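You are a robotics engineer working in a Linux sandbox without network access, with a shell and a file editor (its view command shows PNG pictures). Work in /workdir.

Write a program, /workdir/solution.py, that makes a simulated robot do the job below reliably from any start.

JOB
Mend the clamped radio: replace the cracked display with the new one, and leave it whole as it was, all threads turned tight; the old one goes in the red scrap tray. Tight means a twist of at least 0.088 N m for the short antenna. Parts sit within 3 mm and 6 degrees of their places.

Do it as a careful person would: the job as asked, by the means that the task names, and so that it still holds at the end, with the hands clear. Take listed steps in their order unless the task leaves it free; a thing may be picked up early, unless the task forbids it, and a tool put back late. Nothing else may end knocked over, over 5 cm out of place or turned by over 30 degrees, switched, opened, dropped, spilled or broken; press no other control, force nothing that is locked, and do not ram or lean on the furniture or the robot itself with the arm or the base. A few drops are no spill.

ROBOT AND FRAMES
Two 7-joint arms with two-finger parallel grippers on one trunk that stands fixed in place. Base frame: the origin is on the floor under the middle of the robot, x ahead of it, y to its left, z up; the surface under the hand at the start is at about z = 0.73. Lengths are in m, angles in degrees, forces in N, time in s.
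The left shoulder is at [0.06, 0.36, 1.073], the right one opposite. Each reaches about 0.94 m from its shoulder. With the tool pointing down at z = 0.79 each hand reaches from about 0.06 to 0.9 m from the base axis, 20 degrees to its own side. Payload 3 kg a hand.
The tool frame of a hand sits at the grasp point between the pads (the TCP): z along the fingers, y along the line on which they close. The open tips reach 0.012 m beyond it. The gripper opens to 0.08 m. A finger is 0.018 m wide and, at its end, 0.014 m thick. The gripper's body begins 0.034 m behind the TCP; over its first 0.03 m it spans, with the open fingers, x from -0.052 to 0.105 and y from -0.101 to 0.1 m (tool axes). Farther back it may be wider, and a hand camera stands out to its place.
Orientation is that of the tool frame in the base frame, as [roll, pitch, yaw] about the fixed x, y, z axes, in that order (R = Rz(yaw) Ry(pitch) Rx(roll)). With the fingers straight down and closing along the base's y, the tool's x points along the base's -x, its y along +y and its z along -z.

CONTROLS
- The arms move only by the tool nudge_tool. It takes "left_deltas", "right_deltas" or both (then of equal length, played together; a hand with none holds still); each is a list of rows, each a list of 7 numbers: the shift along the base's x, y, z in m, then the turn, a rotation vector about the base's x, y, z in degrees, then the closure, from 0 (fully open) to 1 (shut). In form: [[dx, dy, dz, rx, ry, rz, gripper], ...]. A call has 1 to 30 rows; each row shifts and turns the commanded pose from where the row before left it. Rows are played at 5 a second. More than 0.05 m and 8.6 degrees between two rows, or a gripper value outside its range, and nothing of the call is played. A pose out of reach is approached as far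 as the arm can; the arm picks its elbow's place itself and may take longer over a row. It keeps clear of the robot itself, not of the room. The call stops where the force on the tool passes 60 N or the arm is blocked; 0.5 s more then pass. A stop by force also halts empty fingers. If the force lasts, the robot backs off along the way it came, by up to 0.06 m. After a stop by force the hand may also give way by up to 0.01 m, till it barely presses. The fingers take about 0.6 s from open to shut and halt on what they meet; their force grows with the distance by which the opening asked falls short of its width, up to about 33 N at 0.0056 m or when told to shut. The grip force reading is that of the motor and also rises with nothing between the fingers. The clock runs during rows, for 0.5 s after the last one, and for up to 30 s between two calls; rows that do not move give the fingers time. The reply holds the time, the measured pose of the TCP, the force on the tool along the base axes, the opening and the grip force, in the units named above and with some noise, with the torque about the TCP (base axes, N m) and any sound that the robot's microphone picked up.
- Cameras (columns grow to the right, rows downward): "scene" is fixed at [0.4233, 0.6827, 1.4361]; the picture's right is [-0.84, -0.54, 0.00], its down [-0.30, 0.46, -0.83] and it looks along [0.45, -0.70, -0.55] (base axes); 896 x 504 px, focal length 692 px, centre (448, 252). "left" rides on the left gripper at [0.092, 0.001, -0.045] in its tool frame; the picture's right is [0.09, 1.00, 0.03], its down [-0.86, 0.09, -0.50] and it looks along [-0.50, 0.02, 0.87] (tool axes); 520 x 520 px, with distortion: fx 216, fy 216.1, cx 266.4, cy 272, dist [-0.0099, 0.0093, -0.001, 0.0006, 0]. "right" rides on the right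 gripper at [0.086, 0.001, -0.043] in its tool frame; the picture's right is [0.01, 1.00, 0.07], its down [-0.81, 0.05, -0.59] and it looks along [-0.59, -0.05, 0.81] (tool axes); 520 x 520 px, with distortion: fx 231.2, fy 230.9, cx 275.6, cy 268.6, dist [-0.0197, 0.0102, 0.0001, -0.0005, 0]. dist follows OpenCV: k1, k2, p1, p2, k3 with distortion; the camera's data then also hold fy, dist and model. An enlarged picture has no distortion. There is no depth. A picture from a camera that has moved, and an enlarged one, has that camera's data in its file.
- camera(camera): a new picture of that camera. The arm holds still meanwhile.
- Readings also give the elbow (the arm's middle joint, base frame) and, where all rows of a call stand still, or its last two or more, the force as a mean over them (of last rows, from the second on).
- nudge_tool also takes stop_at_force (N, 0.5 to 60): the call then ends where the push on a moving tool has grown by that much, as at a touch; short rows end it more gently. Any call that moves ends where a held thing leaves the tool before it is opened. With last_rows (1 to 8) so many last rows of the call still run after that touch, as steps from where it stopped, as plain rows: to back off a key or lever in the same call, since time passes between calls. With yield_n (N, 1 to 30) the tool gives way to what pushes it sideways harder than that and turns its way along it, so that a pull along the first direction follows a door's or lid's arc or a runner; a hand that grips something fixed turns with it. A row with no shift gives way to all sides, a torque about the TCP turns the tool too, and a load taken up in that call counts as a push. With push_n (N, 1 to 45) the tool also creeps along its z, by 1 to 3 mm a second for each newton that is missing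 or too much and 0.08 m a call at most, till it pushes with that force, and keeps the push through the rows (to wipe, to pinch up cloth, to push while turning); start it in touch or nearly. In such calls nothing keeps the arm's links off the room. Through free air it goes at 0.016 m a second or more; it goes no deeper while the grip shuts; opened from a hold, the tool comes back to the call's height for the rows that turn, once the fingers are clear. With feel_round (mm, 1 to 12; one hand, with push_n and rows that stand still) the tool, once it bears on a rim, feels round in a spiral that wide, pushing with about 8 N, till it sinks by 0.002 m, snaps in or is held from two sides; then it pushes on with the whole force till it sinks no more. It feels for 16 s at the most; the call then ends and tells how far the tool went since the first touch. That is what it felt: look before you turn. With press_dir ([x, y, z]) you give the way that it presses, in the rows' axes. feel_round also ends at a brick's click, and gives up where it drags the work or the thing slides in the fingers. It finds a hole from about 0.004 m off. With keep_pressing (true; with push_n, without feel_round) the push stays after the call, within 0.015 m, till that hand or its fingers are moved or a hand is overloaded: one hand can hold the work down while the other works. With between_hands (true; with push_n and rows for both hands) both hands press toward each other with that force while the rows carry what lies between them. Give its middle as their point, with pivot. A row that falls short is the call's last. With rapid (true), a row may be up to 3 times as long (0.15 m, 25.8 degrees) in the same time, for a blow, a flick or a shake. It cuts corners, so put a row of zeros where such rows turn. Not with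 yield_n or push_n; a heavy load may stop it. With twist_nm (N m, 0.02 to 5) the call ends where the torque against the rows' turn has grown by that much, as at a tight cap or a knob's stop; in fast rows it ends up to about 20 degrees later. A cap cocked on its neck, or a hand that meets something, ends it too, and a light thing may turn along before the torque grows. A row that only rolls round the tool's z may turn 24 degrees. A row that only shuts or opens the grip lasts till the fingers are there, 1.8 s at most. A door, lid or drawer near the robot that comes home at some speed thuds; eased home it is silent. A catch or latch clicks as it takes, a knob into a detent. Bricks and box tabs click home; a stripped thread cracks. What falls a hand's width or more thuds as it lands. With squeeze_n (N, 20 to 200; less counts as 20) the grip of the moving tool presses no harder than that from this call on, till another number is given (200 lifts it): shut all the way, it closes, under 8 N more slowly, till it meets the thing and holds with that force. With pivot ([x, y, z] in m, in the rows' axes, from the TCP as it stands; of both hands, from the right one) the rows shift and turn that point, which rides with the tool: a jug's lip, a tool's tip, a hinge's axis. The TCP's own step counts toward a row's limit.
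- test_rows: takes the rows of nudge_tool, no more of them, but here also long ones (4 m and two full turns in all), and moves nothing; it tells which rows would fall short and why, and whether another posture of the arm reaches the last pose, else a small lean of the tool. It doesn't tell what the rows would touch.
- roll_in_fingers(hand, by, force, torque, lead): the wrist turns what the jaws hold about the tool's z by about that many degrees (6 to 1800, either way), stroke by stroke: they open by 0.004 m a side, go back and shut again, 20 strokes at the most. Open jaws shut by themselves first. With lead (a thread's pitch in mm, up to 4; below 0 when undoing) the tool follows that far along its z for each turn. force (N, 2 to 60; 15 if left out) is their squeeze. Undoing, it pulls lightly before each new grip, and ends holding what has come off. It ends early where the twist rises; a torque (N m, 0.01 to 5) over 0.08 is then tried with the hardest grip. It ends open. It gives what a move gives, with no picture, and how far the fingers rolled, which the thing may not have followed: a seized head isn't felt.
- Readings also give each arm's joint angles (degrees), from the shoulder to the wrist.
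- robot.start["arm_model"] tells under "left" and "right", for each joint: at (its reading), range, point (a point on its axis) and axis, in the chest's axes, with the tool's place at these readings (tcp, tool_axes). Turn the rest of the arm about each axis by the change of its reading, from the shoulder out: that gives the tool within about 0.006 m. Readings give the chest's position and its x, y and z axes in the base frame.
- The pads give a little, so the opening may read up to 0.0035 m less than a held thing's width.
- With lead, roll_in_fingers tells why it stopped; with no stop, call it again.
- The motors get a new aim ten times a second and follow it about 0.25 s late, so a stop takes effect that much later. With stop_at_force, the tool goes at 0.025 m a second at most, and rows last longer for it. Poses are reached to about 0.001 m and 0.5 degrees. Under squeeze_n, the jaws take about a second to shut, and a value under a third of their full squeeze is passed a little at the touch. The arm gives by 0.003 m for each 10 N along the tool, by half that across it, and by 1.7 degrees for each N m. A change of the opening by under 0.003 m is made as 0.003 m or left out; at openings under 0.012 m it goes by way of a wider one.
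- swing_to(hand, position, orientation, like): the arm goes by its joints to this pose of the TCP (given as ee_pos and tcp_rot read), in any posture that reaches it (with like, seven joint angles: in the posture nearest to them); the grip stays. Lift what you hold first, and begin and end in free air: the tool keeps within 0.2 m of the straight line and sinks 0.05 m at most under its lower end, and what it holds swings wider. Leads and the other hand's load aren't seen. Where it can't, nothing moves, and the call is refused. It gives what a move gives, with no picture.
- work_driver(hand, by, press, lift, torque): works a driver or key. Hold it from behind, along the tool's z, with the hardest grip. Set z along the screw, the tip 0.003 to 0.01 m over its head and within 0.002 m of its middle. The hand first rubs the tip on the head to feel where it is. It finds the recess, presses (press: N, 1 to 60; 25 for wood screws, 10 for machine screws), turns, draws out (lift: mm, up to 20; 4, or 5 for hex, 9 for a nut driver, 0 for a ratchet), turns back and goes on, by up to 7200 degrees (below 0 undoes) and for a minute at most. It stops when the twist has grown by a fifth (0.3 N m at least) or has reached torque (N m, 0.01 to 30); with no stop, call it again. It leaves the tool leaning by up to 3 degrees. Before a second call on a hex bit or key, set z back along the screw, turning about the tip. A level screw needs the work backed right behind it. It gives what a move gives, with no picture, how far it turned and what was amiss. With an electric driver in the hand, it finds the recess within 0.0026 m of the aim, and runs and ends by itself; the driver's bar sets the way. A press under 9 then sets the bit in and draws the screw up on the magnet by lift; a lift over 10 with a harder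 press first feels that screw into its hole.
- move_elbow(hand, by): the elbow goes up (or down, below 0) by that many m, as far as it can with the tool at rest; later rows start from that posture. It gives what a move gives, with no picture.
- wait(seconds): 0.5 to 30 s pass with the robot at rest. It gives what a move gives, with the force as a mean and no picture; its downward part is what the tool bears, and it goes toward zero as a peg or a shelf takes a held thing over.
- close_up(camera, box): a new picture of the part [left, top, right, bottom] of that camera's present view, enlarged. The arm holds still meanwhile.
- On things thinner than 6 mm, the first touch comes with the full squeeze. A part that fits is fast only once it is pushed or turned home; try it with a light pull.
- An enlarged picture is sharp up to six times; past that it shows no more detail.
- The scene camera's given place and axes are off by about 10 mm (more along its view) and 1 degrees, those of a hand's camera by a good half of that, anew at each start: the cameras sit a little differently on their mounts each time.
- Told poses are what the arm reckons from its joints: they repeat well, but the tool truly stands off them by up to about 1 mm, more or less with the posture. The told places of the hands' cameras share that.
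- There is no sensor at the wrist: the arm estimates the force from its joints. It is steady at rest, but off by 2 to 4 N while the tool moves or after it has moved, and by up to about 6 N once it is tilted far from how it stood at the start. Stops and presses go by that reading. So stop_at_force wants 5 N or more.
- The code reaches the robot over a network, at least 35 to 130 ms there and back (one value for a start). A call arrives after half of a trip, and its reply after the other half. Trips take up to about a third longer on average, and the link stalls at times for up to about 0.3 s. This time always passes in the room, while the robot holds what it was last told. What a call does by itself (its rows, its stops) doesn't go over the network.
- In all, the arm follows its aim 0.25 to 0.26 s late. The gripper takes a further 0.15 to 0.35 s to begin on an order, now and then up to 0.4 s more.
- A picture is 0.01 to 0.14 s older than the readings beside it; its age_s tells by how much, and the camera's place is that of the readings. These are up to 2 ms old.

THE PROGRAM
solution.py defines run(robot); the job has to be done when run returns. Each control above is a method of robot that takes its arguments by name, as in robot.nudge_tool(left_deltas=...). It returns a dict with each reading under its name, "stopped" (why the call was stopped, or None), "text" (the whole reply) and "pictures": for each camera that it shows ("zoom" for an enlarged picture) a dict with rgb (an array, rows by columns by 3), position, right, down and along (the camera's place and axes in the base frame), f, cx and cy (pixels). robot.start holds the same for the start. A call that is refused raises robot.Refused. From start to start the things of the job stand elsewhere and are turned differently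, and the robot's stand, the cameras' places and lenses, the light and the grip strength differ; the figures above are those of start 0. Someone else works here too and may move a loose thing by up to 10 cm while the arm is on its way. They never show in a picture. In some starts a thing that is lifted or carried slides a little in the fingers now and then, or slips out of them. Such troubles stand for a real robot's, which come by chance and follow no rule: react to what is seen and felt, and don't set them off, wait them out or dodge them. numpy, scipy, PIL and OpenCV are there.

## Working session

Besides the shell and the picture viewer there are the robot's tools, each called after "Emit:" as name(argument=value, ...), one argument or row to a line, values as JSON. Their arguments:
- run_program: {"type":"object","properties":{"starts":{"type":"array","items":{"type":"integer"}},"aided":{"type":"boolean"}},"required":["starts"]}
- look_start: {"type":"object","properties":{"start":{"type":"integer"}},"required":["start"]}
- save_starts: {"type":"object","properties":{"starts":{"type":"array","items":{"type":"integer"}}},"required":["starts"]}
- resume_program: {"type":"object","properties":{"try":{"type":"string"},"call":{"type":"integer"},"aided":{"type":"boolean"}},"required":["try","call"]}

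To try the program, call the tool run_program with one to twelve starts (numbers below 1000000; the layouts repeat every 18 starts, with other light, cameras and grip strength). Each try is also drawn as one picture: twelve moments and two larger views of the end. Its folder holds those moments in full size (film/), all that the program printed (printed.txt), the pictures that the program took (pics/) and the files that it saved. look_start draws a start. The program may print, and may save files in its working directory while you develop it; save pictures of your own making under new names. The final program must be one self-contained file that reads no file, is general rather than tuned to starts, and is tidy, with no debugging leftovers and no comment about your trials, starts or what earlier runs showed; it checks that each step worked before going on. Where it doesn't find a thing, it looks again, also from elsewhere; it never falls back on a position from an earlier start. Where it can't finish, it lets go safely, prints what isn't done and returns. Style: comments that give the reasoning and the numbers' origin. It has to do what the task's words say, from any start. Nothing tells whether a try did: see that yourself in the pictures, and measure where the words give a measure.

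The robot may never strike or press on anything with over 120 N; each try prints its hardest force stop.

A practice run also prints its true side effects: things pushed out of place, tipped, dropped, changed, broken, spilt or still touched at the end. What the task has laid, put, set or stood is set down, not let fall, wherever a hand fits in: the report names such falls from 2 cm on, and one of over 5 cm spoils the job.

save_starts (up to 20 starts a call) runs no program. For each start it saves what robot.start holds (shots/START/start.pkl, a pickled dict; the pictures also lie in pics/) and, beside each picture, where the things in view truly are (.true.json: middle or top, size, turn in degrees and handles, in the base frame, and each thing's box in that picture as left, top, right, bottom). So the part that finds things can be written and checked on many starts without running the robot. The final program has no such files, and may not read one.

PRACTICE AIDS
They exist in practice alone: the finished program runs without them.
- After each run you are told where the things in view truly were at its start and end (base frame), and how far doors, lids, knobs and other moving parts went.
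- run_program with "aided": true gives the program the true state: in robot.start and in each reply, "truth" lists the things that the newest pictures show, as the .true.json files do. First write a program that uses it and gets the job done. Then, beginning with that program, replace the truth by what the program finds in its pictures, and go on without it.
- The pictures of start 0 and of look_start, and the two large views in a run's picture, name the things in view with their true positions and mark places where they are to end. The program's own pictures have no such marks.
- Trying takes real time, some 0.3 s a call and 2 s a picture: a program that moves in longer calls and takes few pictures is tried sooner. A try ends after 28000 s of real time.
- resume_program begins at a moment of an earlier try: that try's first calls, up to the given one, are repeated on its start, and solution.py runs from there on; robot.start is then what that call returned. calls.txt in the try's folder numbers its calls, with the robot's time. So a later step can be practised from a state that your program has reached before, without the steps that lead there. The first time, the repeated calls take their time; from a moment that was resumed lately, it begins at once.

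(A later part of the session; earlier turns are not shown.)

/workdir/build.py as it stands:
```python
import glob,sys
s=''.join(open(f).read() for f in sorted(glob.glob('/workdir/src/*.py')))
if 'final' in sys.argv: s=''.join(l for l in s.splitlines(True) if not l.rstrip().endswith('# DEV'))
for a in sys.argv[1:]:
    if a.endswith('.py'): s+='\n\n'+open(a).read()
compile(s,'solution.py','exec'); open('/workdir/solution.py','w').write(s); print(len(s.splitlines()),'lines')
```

```bash
cd /workdir && cat src/f_*.py
```

```text
# ---------------------------------------------------------------------------
# The things on the bench
# ---------------------------------------------------------------------------

class Thing:
    """A shape at the pose T, which is None while it is held or lost."""

    def __init__(self, name, shape, T=None):
        self.name, self.shape, self.T = name, shape, T
        self.felt = False  # whether T is known from setting it down, which is finer than sight
        # Points all over its surface, for keeping clear of it.
        patches = []
        for index, _ in shape.solids:
            for a, b, c in shape.points[index][ConvexHull(shape.points[index], qhull_options="QJ").simplices]:
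                steps = np.linspace(0, 1, 2 + int(np.ptp([a, b, c], axis=0).max() / 0.006))
                u, v = grid(steps, steps).T
                patches.append((a + np.outer(u, b - a) + np.outer(v, c - a))[u + v < 1.001])
        skin = np.vstack(patches)
        self.skin = skin[np.unique(np.round(skin / 0.004), axis=0, return_index=True)[1]]

    @property
    def points(self):
        return apply(self.T, self.shape.points)

    @property
    def middle(self):
        return apply(self.T, self.shape.middle)

    def covers(self, points, margin=0):
        """Which points lie over or under the thing, by more than the margin."""
        if self.T is None:
            return np.zeros(points.shape[:-1], bool)
        sides = ConvexHull(self.points[:, :2]).equations
        return (points[..., :2] @ sides[:, :2].T + sides[:, 2] < -margin).all(-1)

    def resting(self, T, z):
        """T, raised or lowered until the thing rests at the height z."""
        return shifted(T, (z - apply(T, self.shape.points)[:, 2].min()) * Z)

    def squared(self, T, normal):
        """T, turned about the thing's middle until its nearest face lies flat on a plane."""
        axis = max([*T[:3, :3].T, *-T[:3, :3].T], key=lambda axis: axis @ normal)
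        middle = apply(T, self.shape.middle)
        turn = unit(np.cross(axis, normal)) * np.degrees(np.arccos(min(1, axis @ normal)))
        return pose(middle, turn) @ shifted(T, -middle)

    def settled(self, T, z):
        return self.resting(self.squared(T, Z), z)

    def turns(self, rough):
        """The ways in which it can rest, centred over the origin."""
        return [pose(turn=yaw * Z) for yaw in range(0, 180, 10)]


class Part(Thing):
    """A part of the radio: home is its pose there, grip the tool's pose on it for fitting."""

    def __init__(self, name, shape, home, grip, squeeze, parking):
        super().__init__(name, shape, home)
        self.home, self.grip, self.squeeze, self.parking = home, grip, squeeze, parking
        self.round = abs(shape.size[0] - shape.size[1]) < 0.001
        self.fine = max(0.001, shape.size.max() / 70)  # how well its edges fit: sizes are known to 1 or 2 %
        self.done = False  # whether it has been fitted for good

    def turns(self, rough, propped=False):
        """Roughly, a part looks the same from both ends. Propped, it has one edge 1 to 3 cm up."""
        faces = [0 * Y, 90 * Y] if self.round else [0 * Y, 90 * Y, 90 * X, -90 * Y, -90 * X, 180 * X]
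        rests = [pose(turn=face) for face in faces[:3 if rough else 6]]
        if propped:
            rests = [pose(turn=np.degrees(np.arcsin(rise / length)) * axis) @ T for T in rests
                     for axis, length in zip((Y, X), abs(apply(T, self.shape.size)))
                     for rise in span(0.03, 0.01) if 0 < abs(rise) < 0.8 * length]
        turns = [pose(turn=yaw * Z) @ T for T in rests for yaw in range(0, 180 if rough else 360, 12)
                 if not (self.round and yaw and T[2, 2] == 1)]
        return [self.resting(shifted(T, -apply(T, self.shape.middle)), 0) for T in turns]

    def lookalikes(self, T):
        """The other ways round in which it would take up about the same room as at T."""
        size, middle = self.shape.size, self.shape.middle
        turns = ([180 * X, 90 * X, -90 * X, 90 * Y, -90 * Y] if self.round
                 else Rotation.create_group("O").as_rotvec(degrees=True))
        return [self.resting(T @ pose(middle, turn) @ pose(-middle), apply(T, self.shape.points)[:, 2].min())
                for turn in turns if turn.any() and abs(abs(apply(pose(turn=turn), size)) - size).max() < 0.008]

    def judge(self, views, T, lean=0):
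        """Fit it to close views; returns the support, the pose and the vote of its marks."""
        _, T, _ = refine(views, self.shape, T, (0.002, 0.002, lean / 2500, lean, lean, 5),
                         self.fine * np.array([3, 2, 1.5]))
        # The views disagree by up to 2 mm, which each is allowed to make up for.
        fits = [refine([view], self.shape, T, (0.001, 0.001, 0, 0, 0, 1), self.fine * np.array([3, 1.5, 1]))
                for view in views]
        # Scraps of outline and few views make for chance matches.
        shown = [sample(view.usable, view.project(apply(T, self.skin))).mean() for view in views]
        support = np.dot([support for support, *_ in fits], shown) / (sum(shown) + 0.3)
        return support, T, sum(evidence(view, self.shape, A) for view, (_, A, _) in zip(views, fits))

    def way_round(self, views, T, lean=0, margin=0):
        """Judge T and its lookalikes, which have to win by the margin: (support, pose, whether one has)."""
        ways = [self.judge(views, A, lean) for A in (T, *self.lookalikes(T))]
        log("  ways", np.array([s for s, *_ in ways]).round(2), np.array([e for *_, e in ways]).round(1))  # DEV
        return best((0.75 * (1 + len(views)) * support + vote - margin * (n > 0), support, A, n > 0)
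                    for n, (support, A, vote) in enumerate(ways))[1:]

    def on_radio(self):
        """Whether it sits at its place, or is caught over it, if askew."""
        if self.T is None:
            return False
        x, y, z = (self.T - self.home)[:3, 3]
        return np.hypot(x, y) < 0.015 and z > -0.01 and self.T[2, 2] > 0.8

    def held(self, grip):
        """Its pose in the tool frame, once the pads have squared and centred it."""
        hold = self.squared(inv(grip), Y)
        return shifted(hold, -apply(hold, self.shape.middle) * Y)

    def width(self, grip):
        return np.ptp(apply(inv(grip), self.shape.points)[:, 1])

    def opening(self, grip):
        return min(0.08, self.width(grip) + 0.016)


class Bench:
    """Knows where things are, and takes the hands there without touching anything."""

    # Place, yaw and tilt of the left hand for views of the table from all sides it can reach.
    STATIONS = [((0.45, 0.25), -15, 0), ((0.72, 0.25), -70, 0), ((0.66, 0.03), -20, -10),
                ((0.5, 0), 0, 0), ((0.47, -0.22), 20, 0)]

    def __init__(self, robot):
        self.hands = self.right, self.left = Hand(robot, "right"), Hand(robot, "left")
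        self.things = []
        self.radio = None  # the pose of its frame, on the table
        self.level = None  # the table's height
        self.table = None
        self.fixtures = np.zeros((0, 3))  # points on the things that have no part in the job
        self.chassis = None
        self.tours = 0
        self.failures = []  # tool poses at which something went wrong
        self.tray = self.add(Thing("scrap tray", tray_shape()))
        walls = self.tray.skin[abs(self.tray.skin[:, :2]).max(1) > 0.0425]
        self.tray.skin = np.vstack([walls * (s, s, 1) for s in (0.96, 1.04)])  # it is hollow; a fit lies mid-wall

    def add(self, thing):
        self.things.append(thing)
        return thing

    def known(self, *but):
        """Points on all the things whose places are known."""
        return np.vstack([apply(t.T, t.skin) for t in self.things if t.T is not None and t not in but])

    def placed_parts(self):
        return [t for t in self.things if isinstance(t, Part) and t.T is not None]

    def distance_to_known(self, points):
        return cKDTree(self.known()[:, :2]).query(points[:, :2])[0]

    def in_tray(self, points):
        return self.tray.covers(points, 0.003)

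    def ground(self, points):
        """The points, dropped onto the table, the tray's floor, the clamp or the radio."""
        points = np.array(points, float)
        points[:, 2] = self.level + TRAY_FLOOR * self.in_tray(points)
        for thing in self.things:
            if thing.name in ("chassis", "housing") and thing.T is not None and thing.T[2, 2] > 0.9:
                local = apply(inv(thing.T), points)[:, :2]
                for index, colour in thing.shape.solids:
                    low, high = thing.shape.points[index].min(0), thing.shape.points[index].max(0)
                    if colour:
                        points[((low[:2] < local) & (local < high[:2])).all(1), 2] = thing.T[2, 3] + high[2]
        return points

    def obstacles(self, *but):
        return cKDTree(np.vstack([self.table.clutter, self.known(*but)]), balanced_tree=False, compact_nodes=False)

    # -- Getting about

    def engage(self, hand):
        """One hand works at a time, while the other rests at its side."""
        for other in self.hands:
            if other is not hand and apart(other.T, other.rest)[0] > 0.02:
                self.travel(other, other.rest)
        if hand and hand.mount is None:
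            self.travel(hand, hand.rest)
            hand.calibrate()

    def travel(self, hand, T):
        """Go up, across and down to T, no higher than leaves 2 cm of room.

        A load goes slowly, and keeps low over the open table: should it slip, it has not far to fall.
        """
        load = apply(hand.hold, hand.load.skin) if hand.load else np.zeros((0, 3))
        obstacles = self.table and self.obstacles()

        def cramped(poses, room):
            return hand.room(poses, hand.gap, obstacles, self.level, load) < room if self.table else False

        ends = np.array([hand.aim, T])
        way = np.array(hand.way([at_height(end, 0) for end in ends], 0.018, 7))
        hanging = (way[:, 2, :3] @ load.T).min(1, initial=0)
        lowest = (np.maximum(ends[:, 2, 3].min(), self.level + 0.015 - hanging) if hand.load
                  else np.clip(hand.rest[2, 3], *sorted(ends[:, 2, 3])))
        heights = way[:, 2, 3]
        heights[:] = lowest
        low = heights < HIGH
        while low.any():
            low[low] = cramped(way[low], 0.02)
            heights[low] += 0.01
            low &= heights < HIGH
        raised = np.nonzero(ndimage.binary_dilation(heights > lowest))[0]
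        if not hand.load:
            way = np.array([at_height(end, heights.max()) for end in ends])
        elif len(raised):
            heights[raised[0]:raised[-1] + 1] = heights.max()
        way[[0, -1], 2, 3] = np.maximum(way[[0, -1], 2, 3], ends[:, 2, 3])
        if not hand.reaches(way[::len(way) // 12 + 1]):  # a joint at its end throws the tool off its way
            way[:, 2, 3] = np.maximum(way[:, 2, 3], hand.rest[2, 3])
            log("route raised")  # DEV
        if hand.load: log("route", " ".join(f"{h * 100:.0f}" for h in heights - self.level))  # DEV
        hand.move(way[0], *way)  # a move cuts a corner that is given only once
        hand.untwist()
        down = np.array(hand.way([way[-1], T], 0.012, 8))
        tight = down[cramped(down, 0.02)]  # there the hand feels its way
        if len(tight):
            hand.go_to_height(min(tight[0][2, 3] + 0.012, way[-1][2, 3]))
            if hand.lower(T[2, 3], step=0.005):
                self.failures.append(T)
                log("blocked", hand.T[2, 3] - T[2, 3], hand.force, hand.room(hand.T[None], hand.gap, obstacles, self.level), hand.q)  # DEV
                raise Mishap(f"something is in the way of the {hand.side} hand")
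        if way[-1][2, 3] > T[2, 3]:
            hand.move(T)

    def tour(self):
        """Stop the left hand at each station; each tour sees things from a little elsewhere."""
        self.engage(self.left)
        aside = 0.02 * (self.tours // 2 % 3) * np.array([-1, 1, 0])
        if self.table:
            aside[1] += np.clip(self.radio[1, 3], 0, 0.16)
        self.tours += 1
        for place, yaw, tilt in self.STATIONS[::1 if self.tours % 2 else -1]:
            self.travel(self.left, tool_pose(aside + (*place, HIGH), yaw, tilt))
            self.left.open(0.08)
            yield self.left

    def circle(self, radio, z, points, margin):
        """Enlarged views of some points from three sides, with the left hand at z over the radio."""
        views = []
        for yaw in heading(radio[:3, 0]) + np.array([40, -35, -100]):
            T = tool_pose((*radio[:2, 3], z), yaw) @ pose(0.05 * X)
            self.left.move(T) if views else self.travel(self.left, T)
            self.left.open(0.08)
            views.append(self.left.zoom(points, margin))
        return views

    def survey(self):
        return keep("survey", [hand.look() for hand in self.tour()])  # DEV
        return [hand.look() for hand in self.tour()]

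    # -- Finding things

    def find_radio(self):
        """Find the radio, which faces the robot; returns its scale and the survey's views."""
        stretches = 0.04 * np.array([(1, 1, 0), (0, 0, 1)])
        places = grid(np.arange(0.35, 0.95, 0.015), span(0.42, 0.015), TABLE + span(0.1, 0.02))
        for _ in range(3):
            shape, views = radio_shape(), self.survey()
            guesses = search(views, shape, [pose(turn=yaw * Z) for yaw in (-30, 0, 30)], places, 0.011, 5, 0.03)
            support, T, scale = best(
                refine(views, shape, narrow(views, shape, T, 0.02, level=False),
                       (0.005, 0.005, 0.005, 0, 0, 5), (0.005, 0.003, 0.002), stretches)
                for _, T in guesses)
            log("radio", round(support, 2), T[:3, 3], scale)  # DEV
            if support < 0.4:
                continue
            shape = shape.scaled(scale)
            top = apply(T, shape.size[2] * Z)
            support, self.radio, rest = refine(self.circle(T, top[2] + 0.04, [top - 0.11 * Z], 0.075), shape, T,
                                               (0.003, 0.003, 0.003, 0, 0, 2), (0.003, 0.0015, 0.001), stretches)
            log("radio", round(support, 2), self.radio[:3, 3], round(heading(self.radio[:3, 0]), 1), scale * rest)  # DEV
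            if support > 0.35:
                self.level = self.radio[2, 3]
                return scale * rest, views
        raise Failed("the radio was not found")

    def find_leaflet(self, views):
        shape = leaflet_shape()
        turns = [pose(turn=(heading(self.radio[:3, 0]) + yaw) * Z) for yaw in span(30, 6)]
        # Its lower edge has bare table in front of it and none behind.
        places = self.table.cells[::2, ::2][self.table.top[::2, ::2]]
        strips = box((-25, 10, 50), span(200, 20), [0])
        weights = np.where(strips[:, 0] < 0, 1, -1)
        scores = np.array([self.table.is_bare(places[:, None] + apply(T, strips)) @ weights for T in turns])
        likely = places[scores.max(0) > 0.7 * scores.max()]
        (_, T), = search(views, shape, turns, likely, 0.012)
        T = narrow(views, shape, T, 0.015)
        # Its top is white on a white wall; where that does not show, it has to keep its proportions.
        support, T, scale = best(
            refine(views, shape, T, (0.01, 0.01, 0, 0, 0, 5), (0.02, 0.01, 0.005, 0.004), 0.1 * stretches)
            for stretches in (np.eye(3), np.ones((1, 3))))
        log("leaflet", round(support, 2), T[:3, 3], scale)  # DEV
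        if support > 0.35:  # else it stays in the table's map, as an unknown thing
            self.add(Thing("leaflet", shape.scaled(scale), T))

    def on_fixture(self, points):
        return cKDTree(self.fixtures[:, :2]).query(points[..., :2])[0] < 0.009

    def doubt(self, points):
        """What to take off the score of a find where something else stands."""
        others = [part.covers(points) for part in self.placed_parts() if not part.on_radio()]
        return 0.25 * np.any([self.on_fixture(points), *others], axis=0)

    def identify(self, part, views, guess, manner):
        """How well, and in which pose, close views show the part near a guess.

        It may rest "flat" on the ground, "perched" on something low or "propped" against it.
        """
        near = self.ground(apply(guess, part.shape.middle) + part.fine * grid(span(24, 3), span(24, 3), [0]))
        odd, count, spacing = manner != "flat", 5, 0
        if manner == "perched":
            near, count, spacing = np.vstack([near + rise * Z for rise in (0, 0.01, 0.02)]), 8, 0.008
        elif manner == "propped":
            near[:, 2] = near[:, 2].min()
        starts = search(views, part.shape, part.turns(odd, manner == "propped"), near, 2 * part.fine,
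                        count, spacing, -self.doubt(near))
        support, T, _ = best(part.judge(views, narrow(views, part.shape, T, 0.004), 5 * odd) for _, T in starts)
        if support > 0.3:
            support, T, _ = part.way_round(views, T, 5 * odd)
        middle = apply(T, part.shape.middle)
        log("  candidate", part.name, round(support, 2), self.doubt(middle), len(views), middle, T[:3, 2], round(heading(T[:3, 1]) - 90))  # DEV
        return support - self.doubt(middle) - 0.06 * odd, T  # with more freedom, anything fits better

    def guesses(self, thing, views, near, count):
        """Poses at which whole views suggest the thing.

        First come those that match best, lie near a point, cover the table
        and stand apart from the edges of known things.
        """
        places = self.table.suspects()
        places = places[self.distance_to_known(places) > 0.006]
        covered = ~self.table.is_bare(places) & ~self.in_tray(places)
        bonus = (0.25 * covered - self.doubt(places) + 15 * np.minimum(self.distance_to_known(places), 0.022)
                 - 0.6 * np.linalg.norm((places - near)[:, :2], axis=1))
        return [T for _, T in search(views, thing.shape, thing.turns(rough=True), places, 0.004, count, 0.025, bonus)]

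    def locate(self, thing, near, views=None):
        """Search the whole table for a thing, and bring the map of the table up to date."""
        thing.T, thing.felt = None, False
        for count, enough in ((5, 0.5), (8, 0.45), (12, 0.35)):
            views = views or self.survey()
            self.table = Table(views, (*self.radio[:2, 3], self.level))
            for part in self.placed_parts():  # a falling part may have knocked others away
                if self.table.is_bare(apply(part.T, part.skin)).mean() > 0.8:
                    log("gone", part.name)  # DEV
                    part.T = None
            guesses, scale = self.guesses(thing, views, near, count), 1
            if isinstance(thing, Part):
                # Whole views don't show a part on the radio or its clamp: look right below, too.
                guesses.append(pose(self.ground([near])[0] + 0.01 * Z - thing.shape.middle))
                support, T = self.decide(thing, near, guesses, self.inspect(thing, guesses))
            else:
                support, T, scale = best(refine(views, thing.shape, T, (0.005, 0.005, 0, 0, 0, 8),
                                                (0.012, 0.008, 0.004, 0.004), 0.1 * np.eye(3)[:2]) for T in guesses)
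                log("tray size", scale * thing.shape.size)  # DEV
            log("locate", thing.name, round(support, 2), T[:3, 3])  # DEV
            if support > enough:
                thing.T, thing.shape, thing.skin = T, thing.shape.scaled(scale), thing.skin * scale
            # Contact shadows make known things look 2 cm wider in the map.
            clutter = self.table.clutter[~self.in_tray(self.table.clutter)]
            self.table.clutter = clutter[self.distance_to_known(clutter) > np.where(self.on_fixture(clutter), 0.015, 0.025)]
            if thing.T is not None:
                return
            views = None
        raise Failed(f"the {thing.name} was not found")

    def inspect(self, part, guesses):
        """Parts are too small for whole views: enlarge each guess from several stations."""
        close, known = [[] for _ in guesses], cKDTree(self.known())
        for hand in self.tour():
            for T, views in zip(guesses, close):
                point = apply(T, part.shape.middle)
                sight = np.linspace(point, (hand.T @ hand.eye)[:3, 3], 80)[7:]
                if hand.sees(point) and known.query(sight)[0].min() > 0.009:
                    views.append(hand.zoom([point], 0.7 * part.shape.size.max() + 0.02))
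        keep("inspect", (part.name, part.shape.points, guesses, close, self.level))  # DEV
        return close

    def decide(self, part, near, guesses, close):
        """The best find; of two displays, the nearer one."""
        found = [(0, guesses[0])]
        for manner in ("flat", "perched", "propped"):
            if best(found)[0] < 0.55:
                found += [self.identify(part, views, T, manner) for T, views in zip(guesses, close) if len(views) > 1]
        return max(found, key=lambda find: min(find[0], 0.6) - 0.2 * np.linalg.norm(find[1][:2, 3] - near[:2]))

    def find_on_seat(self, part):
        """Tell whether a part sits at its place in the radio, or is caught over it."""
        self.engage(self.left)
        self.left.go_to_height(self.level + 0.32)  # over a housing that stands on the shafts
        rises = grid([0], [0], np.arange(0, self.clear_height(part), 0.0015))
        points = apply(part.home, part.shape.points)
        views = self.circle(self.radio, self.level + 0.32, np.vstack([points, points + rises[-1]]), 0.01)
        keep("seat", (part.name, part.shape.points, part.home, rises, views))  # DEV
        (_, T), = search(views, part.shape, [part.home], rises, 0.0015)
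        support, T, _ = refine(views, part.shape, T, (0.002, 0.002, 0.002, 2, 2, 0), (0.003, 0.0015, 0.001))
        log("seat", part.name, round(support, 2), (T - part.home)[:3, 3] * 1000)  # DEV
        if support > 0.45:
            part.T = part.home if apart(T, part.home)[0] < 0.003 else at_height(part.home, T[2, 3])
        return support > 0.45

    def clear_height(self, part):
        """How far over its place a part's foot is 5 mm clear of the shafts' ends."""
        return self.chassis.points[:, 2].max() + 0.005 - part.home[2, 3]

    def recheck(self, hand, thing):
        """Look once more from close by: the thing is lost unless it is seen about where expected."""
        view = hand.zoom(thing.points, 0.012)
        if hand.load:
            view.hide(apply(hand.T @ hand.hold, hand.load.shape.points))
        keep("still", (thing.name, thing.shape.points, thing.T, view))  # DEV
        small = isinstance(thing, Part)
        spin = 0 if small and thing.round and thing.T[2, 2] ** 2 > 0.5 else 3
        (_, moved), = search([view], thing.shape, [thing.T], grid(*[span(0.008, 0.002)] * 2, [0]), 0.002)
        support, T = confirm(view, thing.shape, (thing.T, moved), (0.002, 0.002, 0, 0, 0, spin),
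                             (0.003, 0.0015, 0.001) if small else (0.01, 0.008))
        log("still", thing.name, round(support, 2), (T - thing.T)[:3, 3] * 1000, round(apart(T, thing.T)[1], 1))  # DEV
        distance, angle = apart(T, thing.T)
        if support < (0.38 if distance < 0.01 else 0.55):
            raise Lost(thing, hand)
        if small:
            _, other, flipped = thing.way_round([view], T, margin=0.5)  # about what one plain mark gives
            if flipped:
                thing.T = other
                raise Mishap(f"the {thing.name} lies another way round")
        if not thing.felt or distance > 0.003 or angle > 3:
            thing.T = T
```

```bash
cd /workdir && cat src/g_*.py
```

```text
# ---------------------------------------------------------------------------
# Picking parts up from the table and setting them down
# ---------------------------------------------------------------------------

class Handling(Bench):
    """Chooses among many poses by their cost: 0 is ideal, a few are fair, infinity is impossible."""

    def cost(self, hand, poses, gap, obstacles):
        """The hand wants 25 mm of room; under 7 mm the pictures don't vouch for it."""
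        ease = hand.posture(poses)[0]
        room = np.zeros(len(poses))
        room[ease > 0] = hand.room(poses[ease > 0], gap, obstacles, self.level)
        tilt = np.arccos(np.minimum(-poses[:, 2, 2], 1))
        costs = np.interp(room, (0, 0.007, 0.025), (14, 2, 0)) + 0.5 * (1 - ease) + tilt
        for T in self.failures:
            costs += 5 * (abs(poses - T)[:, :2] < (0.15, 0.15, 0.15, 0.015)).all((1, 2))
        return np.where(room > 0.002, costs, np.inf)

    @staticmethod
    def cheapest(hand, poses, costs, after=()):
        """The cheapest (cost, pose) that the arm can come down on, after some other poses."""
        for k in np.argsort(costs)[:6]:
            way = [shifted(T, up * Z) for T in (*after, poses[k]) for up in (0.1, 0, 0.1)]
            if costs[k] < np.inf and hand.reaches(way):
                return costs[k], poses[k]
        return np.inf, None

    def spots(self, wish, size, *shunned):
        """Free places on the table for a thing, near a point in the radio's frame, and their costs."""
        inner = self.table.inner[::2, ::2]
        cells = self.table.cells[::2, ::2][inner]
        room = cKDTree(self.obstacles().data[:, :2]).query(cells[:, :2])[0] - size[1] / 2
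        edge = ndimage.distance_transform_edt(self.table.top, Table.CELL)[::2, ::2][inner]
        costs = (30 * np.maximum(0.05 - room, 0) + 10 * np.maximum(0.14 - edge, 0)
                 + 4 * np.linalg.norm(cells - apply(self.radio, wish), axis=1))
        if size[2] > 0.06:  # it would be in the way of the gripper's bar at work near these things
            for thing in self.things:
                if (thing in shunned or thing.name in ("scrap tray", "new display")) and thing.T is not None:
                    costs += 12 * np.maximum(0.22 - np.linalg.norm(cells - thing.middle, axis=1), 0)
        left, chosen = np.where(room > 0.02, costs, np.inf), []
        while len(chosen) < 24 and left.min() < np.inf:
            chosen.append(left.argmin())
            left[np.linalg.norm(cells - cells[chosen[-1]], axis=1) < 0.045] = np.inf
        return cells[chosen], costs[chosen] - costs.min()

    @staticmethod
    def stances(part, hold):
        """The ways to set a held part down at the origin, by tilting the tool: (cost, tool, part at rest).

        A part that leans by well under its tipping angle, and so sinks little, settles on that face.
        """
        for tilt in range(-90, 46, 5):
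            held = tool_pose((0, 0, 0), 0, tilt) @ hold
            held = part.resting(shifted(held, -apply(held, part.shape.middle)), 0)
            rest = part.settled(held, 0)
            length, _, height = np.ptp(apply(rest, part.shape.points), axis=0)
            lean, tipping = apart(held, rest)[1], np.degrees(np.arctan(length / height))
            if lean < 3:
                yield 0, rest @ inv(hold), rest
            elif lean < 0.6 * tipping and length * np.radians(lean) < 0.015:
                yield 1 + 3 * lean / tipping, held @ inv(hold), rest

    @staticmethod
    def frames(spots):
        """Each spot at every yaw, and the costs to go with them."""
        places, costs = spots
        yaws = range(0, 360, 15)
        return np.array([pose(place, yaw * Z) for place in places for yaw in yaws]), np.repeat(costs, len(yaws))

    def feel_table(self):
        """Touch a free spot with the shut fingertips; returns its height."""
        hand = self.left
        frames, costs = self.frames(self.spots((-0.13, 0.15, 0), (0.06, 0.06, 0)))
        poses = frames @ tool_pose(TIPS * Z)
        for _ in range(3):
            _, T = self.cheapest(hand, poses, costs + self.cost(hand, poses, 0, self.obstacles()))
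            if T is None:
                break
            hand.open(0)
            self.travel(hand, shifted(T, 0.025 * Z))
            if hand.lower(T[2, 3] - 0.015, step=0.003) and hand.T[2, 3] < T[2, 3] + 0.005:
                return hand.T[2, 3] - TIPS
            costs[np.linalg.norm((poses - T)[:, :2, 3], axis=1) < 0.05] = np.inf
        raise Failed("the table was not felt where it was seen")

    def plan(self, part, takes, spots, drawback):
        """The cheapest way to leave a part at one of the spots: (cost, hand, pose to take it, pose to leave it).

        takes lists (cost, hand, tool pose), with None for the pose if the part is already held.
        drawback gives a further cost for each pose in which the part would be left.
        """
        options = []
        for cost, hand, T in takes:
            for lean_cost, tool, rest in self.stances(part, hand.hold if T is None else part.held(inv(part.T) @ T)):
                # Upright is best and upside down worst; the left hand is the one that fits parts.
                fixed = cost + lean_cost + 8 * (1 - rest[2, 2]) + 0.5 * (hand is self.right)
                options.append((fixed + np.arccos(min(-tool[2, 2], 1)), fixed, hand, T, tool, rest))
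        (frames, spot_costs), obstacles = self.frames(spots), self.obstacles(part)
        plan = (np.inf, None, None, None)
        for least, fixed, hand, T, tool, rest in sorted(options, key=lambda option: option[0]):
            if least > plan[0] - 1:
                break
            poses = frames @ tool
            costs = (fixed + spot_costs + abs(hand.posture(poses)[1]) / 1000
                     + self.cost(hand, poses, part.opening(inv(rest) @ tool), obstacles))
            if drawback and costs.min() < plan[0]:
                costs[costs < plan[0]] += drawback(frames[costs < plan[0]] @ rest)
            cost, end = self.cheapest(hand, poses, np.where(costs < plan[0], costs, np.inf), [] if T is None else [T])
            if end is not None:
                plan = (cost, hand, T, end)
        log("plan", part.name, len(options), round(plan[0], 1))  # DEV
        return plan

    def put_down(self, hand, spots, drawback=None):
        """Set the load down at one of the spots; tells whether the hand can."""
        part, into_tray = hand.load, self.in_tray(spots[0]).any()
        for _ in range(4):
            *_, T = self.plan(part, [(0, hand, None)], spots, drawback)
            if T is None:
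                return False
            log("placing", part.name, hand.side, T[:3, 3], hand.coordinates(T)[3:].round())  # DEV
            self.travel(hand, shifted(T, 0.035 * Z))
            distance, angle = hand.check_hold()
            if distance < 0.005 and angle < 3:
                break
        if into_tray:
            self.recheck(hand, self.tray)
        floor = self.level + TRAY_FLOOR * into_tray
        borne = hand.lower(T[2, 3] - 0.015, step=0.003)
        left_at = hand.T @ hand.hold
        log("set down", part.name, round((apply(left_at, part.shape.points)[:, 2].min() - floor) * 1000, 1))  # DEV
        # In the tray, slanting fingers may meet the rim first, when the part is already below it.
        early = apply(left_at, part.shape.points)[:, 2].min() - floor > (0.014 if into_tray else 0.008)
        # If it touches early in two places, it is not the places that are wrong but its pose in the fingers.
        if not hand.balked and (early or not borne):
            hand.balked = True
            self.table.clutter = np.vstack([self.table.clutter, apply(part.resting(left_at, floor), part.skin)])
            raise Lost(self.tray, hand) if into_tray else Mishap(f"the place for the {part.name} is not free")
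        hand.open(part.width(inv(hand.hold)) + 0.01)
        part.T, part.done = part.settled(left_at, floor), into_tray
        part.felt = apart(part.T, left_at)[1] < 3
        hand.move(self.over(part, hand.aim))
        self.recheck(hand, part)
        return True

    def park(self, hand):
        if not self.put_down(hand, self.spots(hand.load.parking, hand.load.shape.size)):
            raise Failed(f"there is no room to set the {hand.load.name} down")

    @staticmethod
    def over(part, T):
        """T, raised until the fingertips are 2 cm over the part."""
        return at_height(T, part.points[:, 2].max() + 0.032)

    def grasp(self, hand, part, grip):
        """From over a part, bring the open fingers down on both sides of it and shut them."""
        T = part.T @ grip
        hand.open(part.opening(grip))
        hand.move(self.over(part, T))
        if hand.lower(T[2, 3], step=0.004):
            if hand.T[2, 3] > T[2, 3] + 0.006:  # else a finger has met a low neighbour, and the grip will do
                raise Lost(part, hand)
            hand.rise(0.001)
        hand.close(part, inv(part.T) @ at_height(T, hand.T[2, 3]))

    def pick(self, hand, part, T):
        grip = inv(part.T) @ T
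        log("pick", part.name, hand.side, T[:3, 3], hand.coordinates(T)[3:].round())  # DEV
        self.engage(hand)
        self.travel(hand, self.over(part, T))
        try:
            self.recheck(hand, part)
            self.grasp(hand, part, grip)
        except Lost:
            self.failures.append(T)
            raise
        hand.rise(0.02, 0.007)

    def grips(self, hand, part, skew, short, obstacles):
        """The (cost, tool pose) pairs that take a resting part.

        The fingers close skew degrees off one of its short axes, and stop short of a full grip.
        """
        if part.round and abs(part.T[2, 2]) > 0.9:
            yaws = range(skew, 360, 30)
        else:
            yaws = {heading(axis) + turn + off for axis, length in zip(part.T[:3, :3].T, part.shape.size)
                    if abs(axis[2]) < 0.6 and length < 0.07 for turn in (-90, 90) for off in (-skew, skew)}
        ends = (part.grip[2, 3], part.shape.middle[2], 0.015)[:3 if part.shape.size[2] > 0.07 else 2]
        places, skin = apply(part.T, np.outer(ends, Z)), apply(part.T, part.skin)
        for place in places:  # the fingertips stay 3 mm over the ground, the gripper's bar 1 cm over the part
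            near = skin[np.linalg.norm((skin - place)[:, :2], axis=1) < 0.03, 2]
            place[2] = max(place[2], near.max() - 0.022, skin[:, 2].min() + 0.015)
        itself = cKDTree(skin)
        for yaw in yaws:
            closing = apply(pose(turn=yaw * Z), Y)
            centred = np.unique((places + dot(part.middle - places, closing) * closing * (not skew)).round(4), axis=0)
            poses = np.array([tool_pose(place, yaw, tilt) for place in centred for tilt in range(-60, 31, 10)])
            poses = poses @ pose(-short * Z)
            costs = self.cost(hand, poses, part.opening(inv(part.T) @ poses[0]), obstacles)
            fine = (costs < np.inf) & (hand.room(poses, 0.2, itself, self.level) > 0.002)  # fingers aside
            yield from zip(costs[fine], poses[fine])

    def takes(self, part, obstacles):
        """The ways to take a resting part, as (cost, hand, tool pose)."""
        takes = []
        for short in (0, 0.007) if abs(part.T[2, 2]) > 0.9 else [0]:  # lying parts are too low for it
            for skew in (0, 15, 30):
                extra = skew / 10 + 400 * short
                if all(cost > 1 + extra for cost, *_ in takes):
                    takes += [(cost + extra, hand, T) for hand in self.hands
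                              for cost, T in self.grips(hand, part, skew, short, obstacles)]
        return takes

    def hardship(self, part, *without):
        """The least cost of taking a resting part, were some other things not there."""
        return min((cost for cost, *_ in self.takes(part, self.obstacles(part, *without))), default=np.inf)

    def make_room(self, part):
        """Carry off the parts that hem a part in, unless they are as hard to get at."""
        for other in self.placed_parts():
            if other is part or other.on_radio() or np.linalg.norm(other.middle - part.middle) > 0.15:
                continue
            cost = self.hardship(part)
            if cost > 4 and not self.in_tray(other.middle) and max(self.hardship(part, other), self.hardship(other)) < cost - 2:
                log("make room", other.name, cost)  # DEV
                self.carry(other, self.spots(other.parking, other.shape.size, part))

    def carry(self, part, spots, drawback=None):
        """Move a resting part to one of the spots with whichever hand does it best; tells whether one can."""
        self.engage(None)
        keep("bench", self.frozen())  # DEV
        _, hand, T, _ = self.plan(part, self.takes(part, self.obstacles(part)), spots, drawback)
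        if hand is None:
            return False
        self.pick(hand, part, T)
        if not self.put_down(hand, spots, drawback):
            raise Mishap(f"the {part.name} has turned in the fingers")
        return True

    def frozen(self):  # DEV
        hands = {k: {a: b for a, b in vars(v).items() if a not in ("robot", "lens", "load")} for k, v in vars(self).items() if isinstance(v, Hand)}  # DEV
        things = [(type(t).__name__, {**vars(t), "shape": vars(t.shape)}) for t in self.things]  # DEV
        return {"hands": hands, "things": things, "table": vars(self.table), "radio": self.radio, "level": self.level}  # DEV
    # DEV
    def fetch(self, part):
        """Get a part into the left hand, held as for fitting.

        One that lies, is out of reach or is badly turned is first stood up in a free place.
        """
        hand, gap = self.left, part.opening(part.grip)

        def drawback(rests):
            """The cost of the next grip: as for fitting, or slanting from the top of a lying part."""
            if rests[0][2, 2] > 0.9:
                grips = [pose(turn=yaw * Z) @ part.grip for yaw in range(0, 360, 60 if part.round else 360)]
            else:
                place = (*apply(rests[0], part.grip[:3, 3])[:2], self.level + 0.016)
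                grips = [inv(rests[0]) @ tool_pose(place, heading(rests[0][:3, 2]) + yaw, tilt)
                         for yaw, tilt in ((180, 30), (0, -45))]
            return np.min([self.cost(hand, rests @ grip, gap, obstacles) for grip in grips], axis=0, initial=4)

        for _ in range(7):
            self.engage(hand)
            if part.T[2, 2] > 0.9:
                poses = np.array([part.T @ pose(turn=yaw * Z) @ part.grip
                                  for yaw in range(0, 360, 15 if part.round else 360)])
                costs = self.cost(hand, poses, gap, self.obstacles(part))
                costs[1:] += 0.5  # taken as it was set down, it lies in the fingers as it did
                cost, T = self.cheapest(hand, poses, costs)
                if cost < 4:
                    part.T = T @ inv(part.grip)
                    return self.pick(hand, part, T)
            self.make_room(part)
            obstacles = self.obstacles(part)
            if not self.carry(part, self.spots(part.parking, part.shape.size), drawback):
                break
        raise Failed(f"no hand can take the {part.name} as it lies")
```

```bash
cd /workdir && cat src/h_*.py
```

```text
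# ---------------------------------------------------------------------------
# The repair
# ---------------------------------------------------------------------------

class Repair(Handling):
    PITCH = 0.75  # mm; the antenna's thread
    TIGHT = 0.1  # N m; the 0.088 asked for, and a little for the wrist's rough estimate
    FIRM = 0.14  # N m; a margin on top of that, about where the pads begin to slip
    ORDER = ["new display", "housing", "channel knob", "volume knob", "antenna"]  # the leaflet's

    def __init__(self, robot):
        super().__init__(robot)
        self.parts = {}
        self.missing = {}  # lost things, with the place where each was last

    def look_round(self):
        self.things = [self.tray]
        scale, views = self.find_radio()
        self.table = Table(views, self.radio[:3, 3])
        self.find_leaflet(views)
        # The pictures give the housing's top to 0.5 mm, but the table only to 3 mm.
        whole = self.add(Thing("radio", radio_shape().scaled(scale), self.radio))
        top = self.level + 0.154 * scale[2]
        self.level = self.feel_table()
        log("level", round(self.level, 4), round((top - self.level) / 0.154, 4))  # DEV
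        self.radio, scale[2] = at_height(self.radio, self.level), (top - self.level) / 0.154
        self.things.remove(whole)
        self.model_parts(scale)
        for thing in (self.tray, self.parts["new display"]):
            self.locate(thing, self.radio[:3, 3], views)
        bolts = apply(self.radio, box([0], (-70, 70), [0]) * scale)  # the clamp's; they look much like a knob
        self.fixtures = np.vstack([self.table.clutter, bolts])

    def model_parts(self, scale):
        self.chassis = self.add(Thing("chassis", chassis_shape().scaled(scale), self.radio))
        layout = radio_parts()
        layout["new display"] = (display_shape(), layout["cracked display"][1])
        for name, (shape, place) in layout.items():
            shape = shape.scaled(scale)
            top = shape.size[2]
            grip, squeeze, parking = {
                # The knobs stand too close for a finger between them: close from front and back.
                "antenna": (tool_pose((0, 0, top - 0.021), -90), 30, (-0.1, 0.22, 0)),
                "knob": (tool_pose((0, 0, 0.014), -90), 200, (0.06, 0.15, 0)),
                "housing": (tool_pose((0, 0, top - 0.012)), 35, (-0.05, 0.12, 0)),
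                # 4 mm forward, to keep the fingers off the chassis behind it.
                "display": (tool_pose((-0.004, 0, top - 0.004)), 25, (-0.15, 0, 0)),
            }[name.split()[-1]]
            home = self.radio @ pose(np.array(place) * scale / 1000)
            self.parts[name] = self.add(Part(name, shape, home, grip, squeeze, parking))
        self.parts["new display"].T = None

    def roll(self, part, by, **options):
        """Turn the antenna in (by above 0) or out; tells why the wrist stopped, if it did."""
        hand = self.left
        hand.load = None
        reply = hand.read(hand.robot.roll_in_fingers(hand=hand.side, by=by, force=40,
                                                     lead=self.PITCH if by > 0 else -self.PITCH, **options))
        log("roll", options, reply.get("fingers rolled"), hand.gap, (hand.T @ hand.hold - part.home)[:3, 3] * 1000)  # DEV
        holding = hand.gap < part.width(part.grip)
        hand.load, hand.closure = (part, 1.0) if holding else (None, 1 - hand.gap / 0.08)
        hand.aim = hand.T
        return reply["stopped"]

    def screw(self, part, way, **options):
        """Roll the held antenna in (way 1) or out (-1) until the wrist stops; tells why it did."""
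        hand = self.left
        for _ in range(4):  # a call makes about two and a half turns; the thread has under four
            stopped = self.roll(part, 1800 * way, **options)
            if stopped:
                return stopped
            # The strokes leave the tool leaning a little: set it straight and grip anew.
            hand.open(part.opening(part.grip))
            hand.move(at_height(part.home @ part.grip, hand.T[2, 3]))
            hand.close(part, inv(hand.hold))
        return "it keeps turning"

    def lift_off(self, part):
        """Take a part off the radio."""
        hand, seated = self.left, part.T is part.home
        self.engage(hand)
        self.travel(hand, self.over(part, part.T @ part.grip))
        before = part.T @ part.grip  # DEV
        self.grasp(hand, part, part.grip)
        hand.move(hand.T)  # the pads have pulled the arm onto the part: follow, so that nothing binds
        log("pulled", part.name, (hand.T - before)[:3, 3] * 1000, turn_between(before, hand.T))  # DEV
        gripped_at = hand.T
        if part.name == "antenna" and "come off" not in self.screw(part, -1):
            hand.open(part.opening(part.grip))
            raise Lost(part, hand)
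        # A knob takes up to 42 N, under which the arm gives by up to 25 mm.
        clear = (part.home @ inv(hand.hold))[2, 3] + self.clear_height(part) + 0.02
        if hand.go_to_height(clear, 0.004, stop_at_force=55):
            hand.open(part.opening(part.grip))
            raise Lost(part, hand)
        # How it lies in the fingers tells its place in the radio more finely than the survey did.
        distance, angle = hand.check_hold()
        if seated and distance < 0.003 and angle < 3:  # else it has slid since
            part.home = gripped_at @ hand.hold
        hand.heard = ""

    def take_off(self, name):
        if self.parts[name].on_radio():
            self.lift_off(self.parts[name])
            self.park(self.left)

    def scrap(self):
        part, hand = self.parts["cracked display"], self.left
        offsets = grid(span(0.018, 0.018), span(0.018, 0.018), [TRAY_FLOOR])
        spots = apply(self.tray.T, offsets), 30 * np.linalg.norm(offsets[:, :2], axis=1)
        if part.on_radio():
            self.lift_off(part)
            self.parts["new display"].home = part.home
            if self.put_down(hand, spots):
                return
            self.park(hand)
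        if self.in_tray(part.middle) and part.points[:, 2].min() < self.level + 0.012:  # not across the rim
            if not part.done:
                print("The cracked display slipped and fell into the tray; it stays as it lies.")
            return
        self.make_room(part)
        for _ in range(3):
            if self.carry(part, spots):
                return
            if not self.carry(part, self.spots(part.parking, part.shape.size)):
                break
        raise Failed("no hand can bring the cracked display to the tray")

    def slide_on(self, part, short):
        """Lower the held part until it is no more than short over its place.

        The fits leave 0.5 mm of play. Where the part catches, it is lifted a little
        and tried again close to where it sank deepest, since its edges are bevelled.
        """
        hand = self.left
        over = shifted(part.home, (self.clear_height(part) + 0.01) * Z)
        self.travel(hand, over @ inv(hand.hold))
        for tries in (7, 19, 37):
            hand.check_hold()
            distance, angle = apart(inv(hand.hold), part.grip)
            if distance > 0.006 or angle > 8:  # held like this, a finger would meet the radio
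                raise Mishap(f"the {part.name} has slid in the fingers")
            T, z = part.home @ inv(hand.hold), (over @ inv(hand.hold))[2, 3] - 0.005
            untried = np.vstack([np.zeros(3), *(turned([(0.8 * ring, 0)], 6 * ring) for ring in range(1, 5))])
            deepest = np.array([0, 0, np.inf])
            for _ in range(tries):
                k = np.linalg.norm(untried[:, :2] - 0.8 * deepest[:2], axis=1).argmin()
                hand.move(at_height(shifted(T, untried[k]), z))
                borne = hand.lower(T[2, 3] - 0.008, step=0.003)
                reached = (hand.T - T)[:3, 3]
                log("slide", part.name, (untried[k, :2] * 1000).round(1), (reached * 1000).round(1))  # DEV
                if borne and reached[2] < short:
                    return
                untried, deepest = np.delete(untried, k, 0), min(deepest, reached, key=lambda place: place[2])
                z = hand.T[2, 3] + 0.004
                hand.go_to_height(z)
            hand.go_to_height((over @ inv(hand.hold))[2, 3], 0.005)
        raise Mishap(f"the {part.name} does not go on")

    def press_home(self, part):
        """Push a knob down with the shut fingertips until it is heard to snap."""
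        hand = self.left
        above = self.over(part, part.home @ part.grip)
        for force in (48, 55):
            if "snap" in hand.heard:
                break
            hand.move(above)
            hand.open(0)
            hand.go_to_height(above[2, 3] - 0.012)
            hand.rise(-0.048, 0.002, stop_at_force=force)
            log("press", part.name, force, round((hand.T[2, 3] - above[2, 3] + 0.02) * 1000, 1), hand.force[2])  # DEV
            hand.go_to_height(above[2, 3])
        if "snap" not in hand.heard:
            raise Lost(part, hand)

    def listen(self):
        """A knob pops as it comes off: if that was heard unasked, the fitted ones have to be looked for."""
        heard = self.left.heard + self.right.heard
        self.left.heard = self.right.heard = ""
        knobs = [part for name, part in self.parts.items() if part.done and name.endswith("knob")]
        if knobs and "pop" in heard:
            for knob in knobs:
                knob.done, self.missing[knob] = False, knob.home[:3, 3]
            raise Mishap("a knob has come off again")

    def put_on(self, name):
        part, hand = self.parts[name], self.left
        if part.done and part.T is part.home:
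            return
        if part.T is None:
            self.locate(part, apply(self.radio, part.parking))
        if part.on_radio():
            self.lift_off(part)
        else:
            self.fetch(part)
        self.listen()
        self.slide_on(part, 0.0055 if part.round else 0.003)
        if name == "antenna":
            if "torque asked" not in self.screw(part, 1, torque=self.TIGHT):
                hand.open(part.opening(part.grip))
                raise Lost(part, hand)
            self.roll(part, 60, torque=self.FIRM)
        hand.go_to_height(hand.T[2, 3])  # end any push first, or the hand would jump
        hand.open(part.opening(part.grip))
        part.T, part.felt = part.home, True
        hand.go_to_height(self.over(part, hand.T)[2, 3], 0.01)
        if name.endswith("knob"):
            self.press_home(part)
        part.done = True
        self.recheck(hand, part)

    def build_up(self, last):
        """Fit a part, and before it any earlier one that has come off again."""
        for name in self.ORDER[:self.ORDER.index(last)]:
            if not self.parts[name].done:
                self.put_on(name)
        self.put_on(last)

    def recover(self, mishap):
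        """Put down what is held, and find what has gone missing."""
        log("RECOVER", mishap)  # DEV
        if isinstance(mishap, Lost):
            self.missing[mishap.thing] = mishap.near
        for hand in self.hands:
            if hand.load:
                self.park(hand)
        for thing, near in list(self.missing.items()):
            thing.T = None
            at_radio = isinstance(thing, Part) and np.linalg.norm((near - self.radio[:3, 3])[:2]) < 0.06
            if not (at_radio and self.find_on_seat(thing)):
                self.locate(thing, near)
            del self.missing[thing]
        for part in self.parts.values():
            if part.T is None:
                with contextlib.suppress(Failed):  # it may yet turn up from under another part
                    self.locate(part, apply(self.radio, part.parking))

    def persist(self, step, *names):
        mishap = None
        for _ in range(8):
            try:
                if mishap:
                    self.recover(mishap)
                return step(*names)
            except Mishap as error:
                mishap = error
        raise Failed(f"{mishap}, also after trying again")

    def withdraw(self):
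        """Set down what is held and take the hands away."""
        for hand in self.hands:
            if hand.load:
                with contextlib.suppress(Lost):
                    self.park(hand)
        self.engage(None)

    def steps(self):
        return [("find the radio, the tray and the new display", self.look_round),
                *[(f"take off the {name}", self.take_off, name) for name in self.ORDER[:0:-1]],
                ("put the cracked display in the tray", self.scrap),
                *[(f"fit the {name}", self.build_up, name) for name in self.ORDER],
                ("take the hands away", self.withdraw)]


def run(robot):
    repair = Repair(robot)
    steps = repair.steps()
    for n, (_, *step) in enumerate(steps):
        try:
            log("=====", _)  # DEV
            repair.persist(*step)
        except (Failed, robot.Refused) as error:
            with contextlib.suppress(Failed, Mishap, robot.Refused):
                repair.withdraw()
            print(f"Stopped: {error}. Not done: " + "; ".join(what for what, *_ in steps[n:]))
            return
    print("The radio is mended.")
```

```bash
cd /workdir && rm -rf src_v7 && cp -r src src_v7 && python build.py && df -h /workdir | tail -1
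```

```text
1959 lines
/dev/vda        252G   19G   63G  23% /
```

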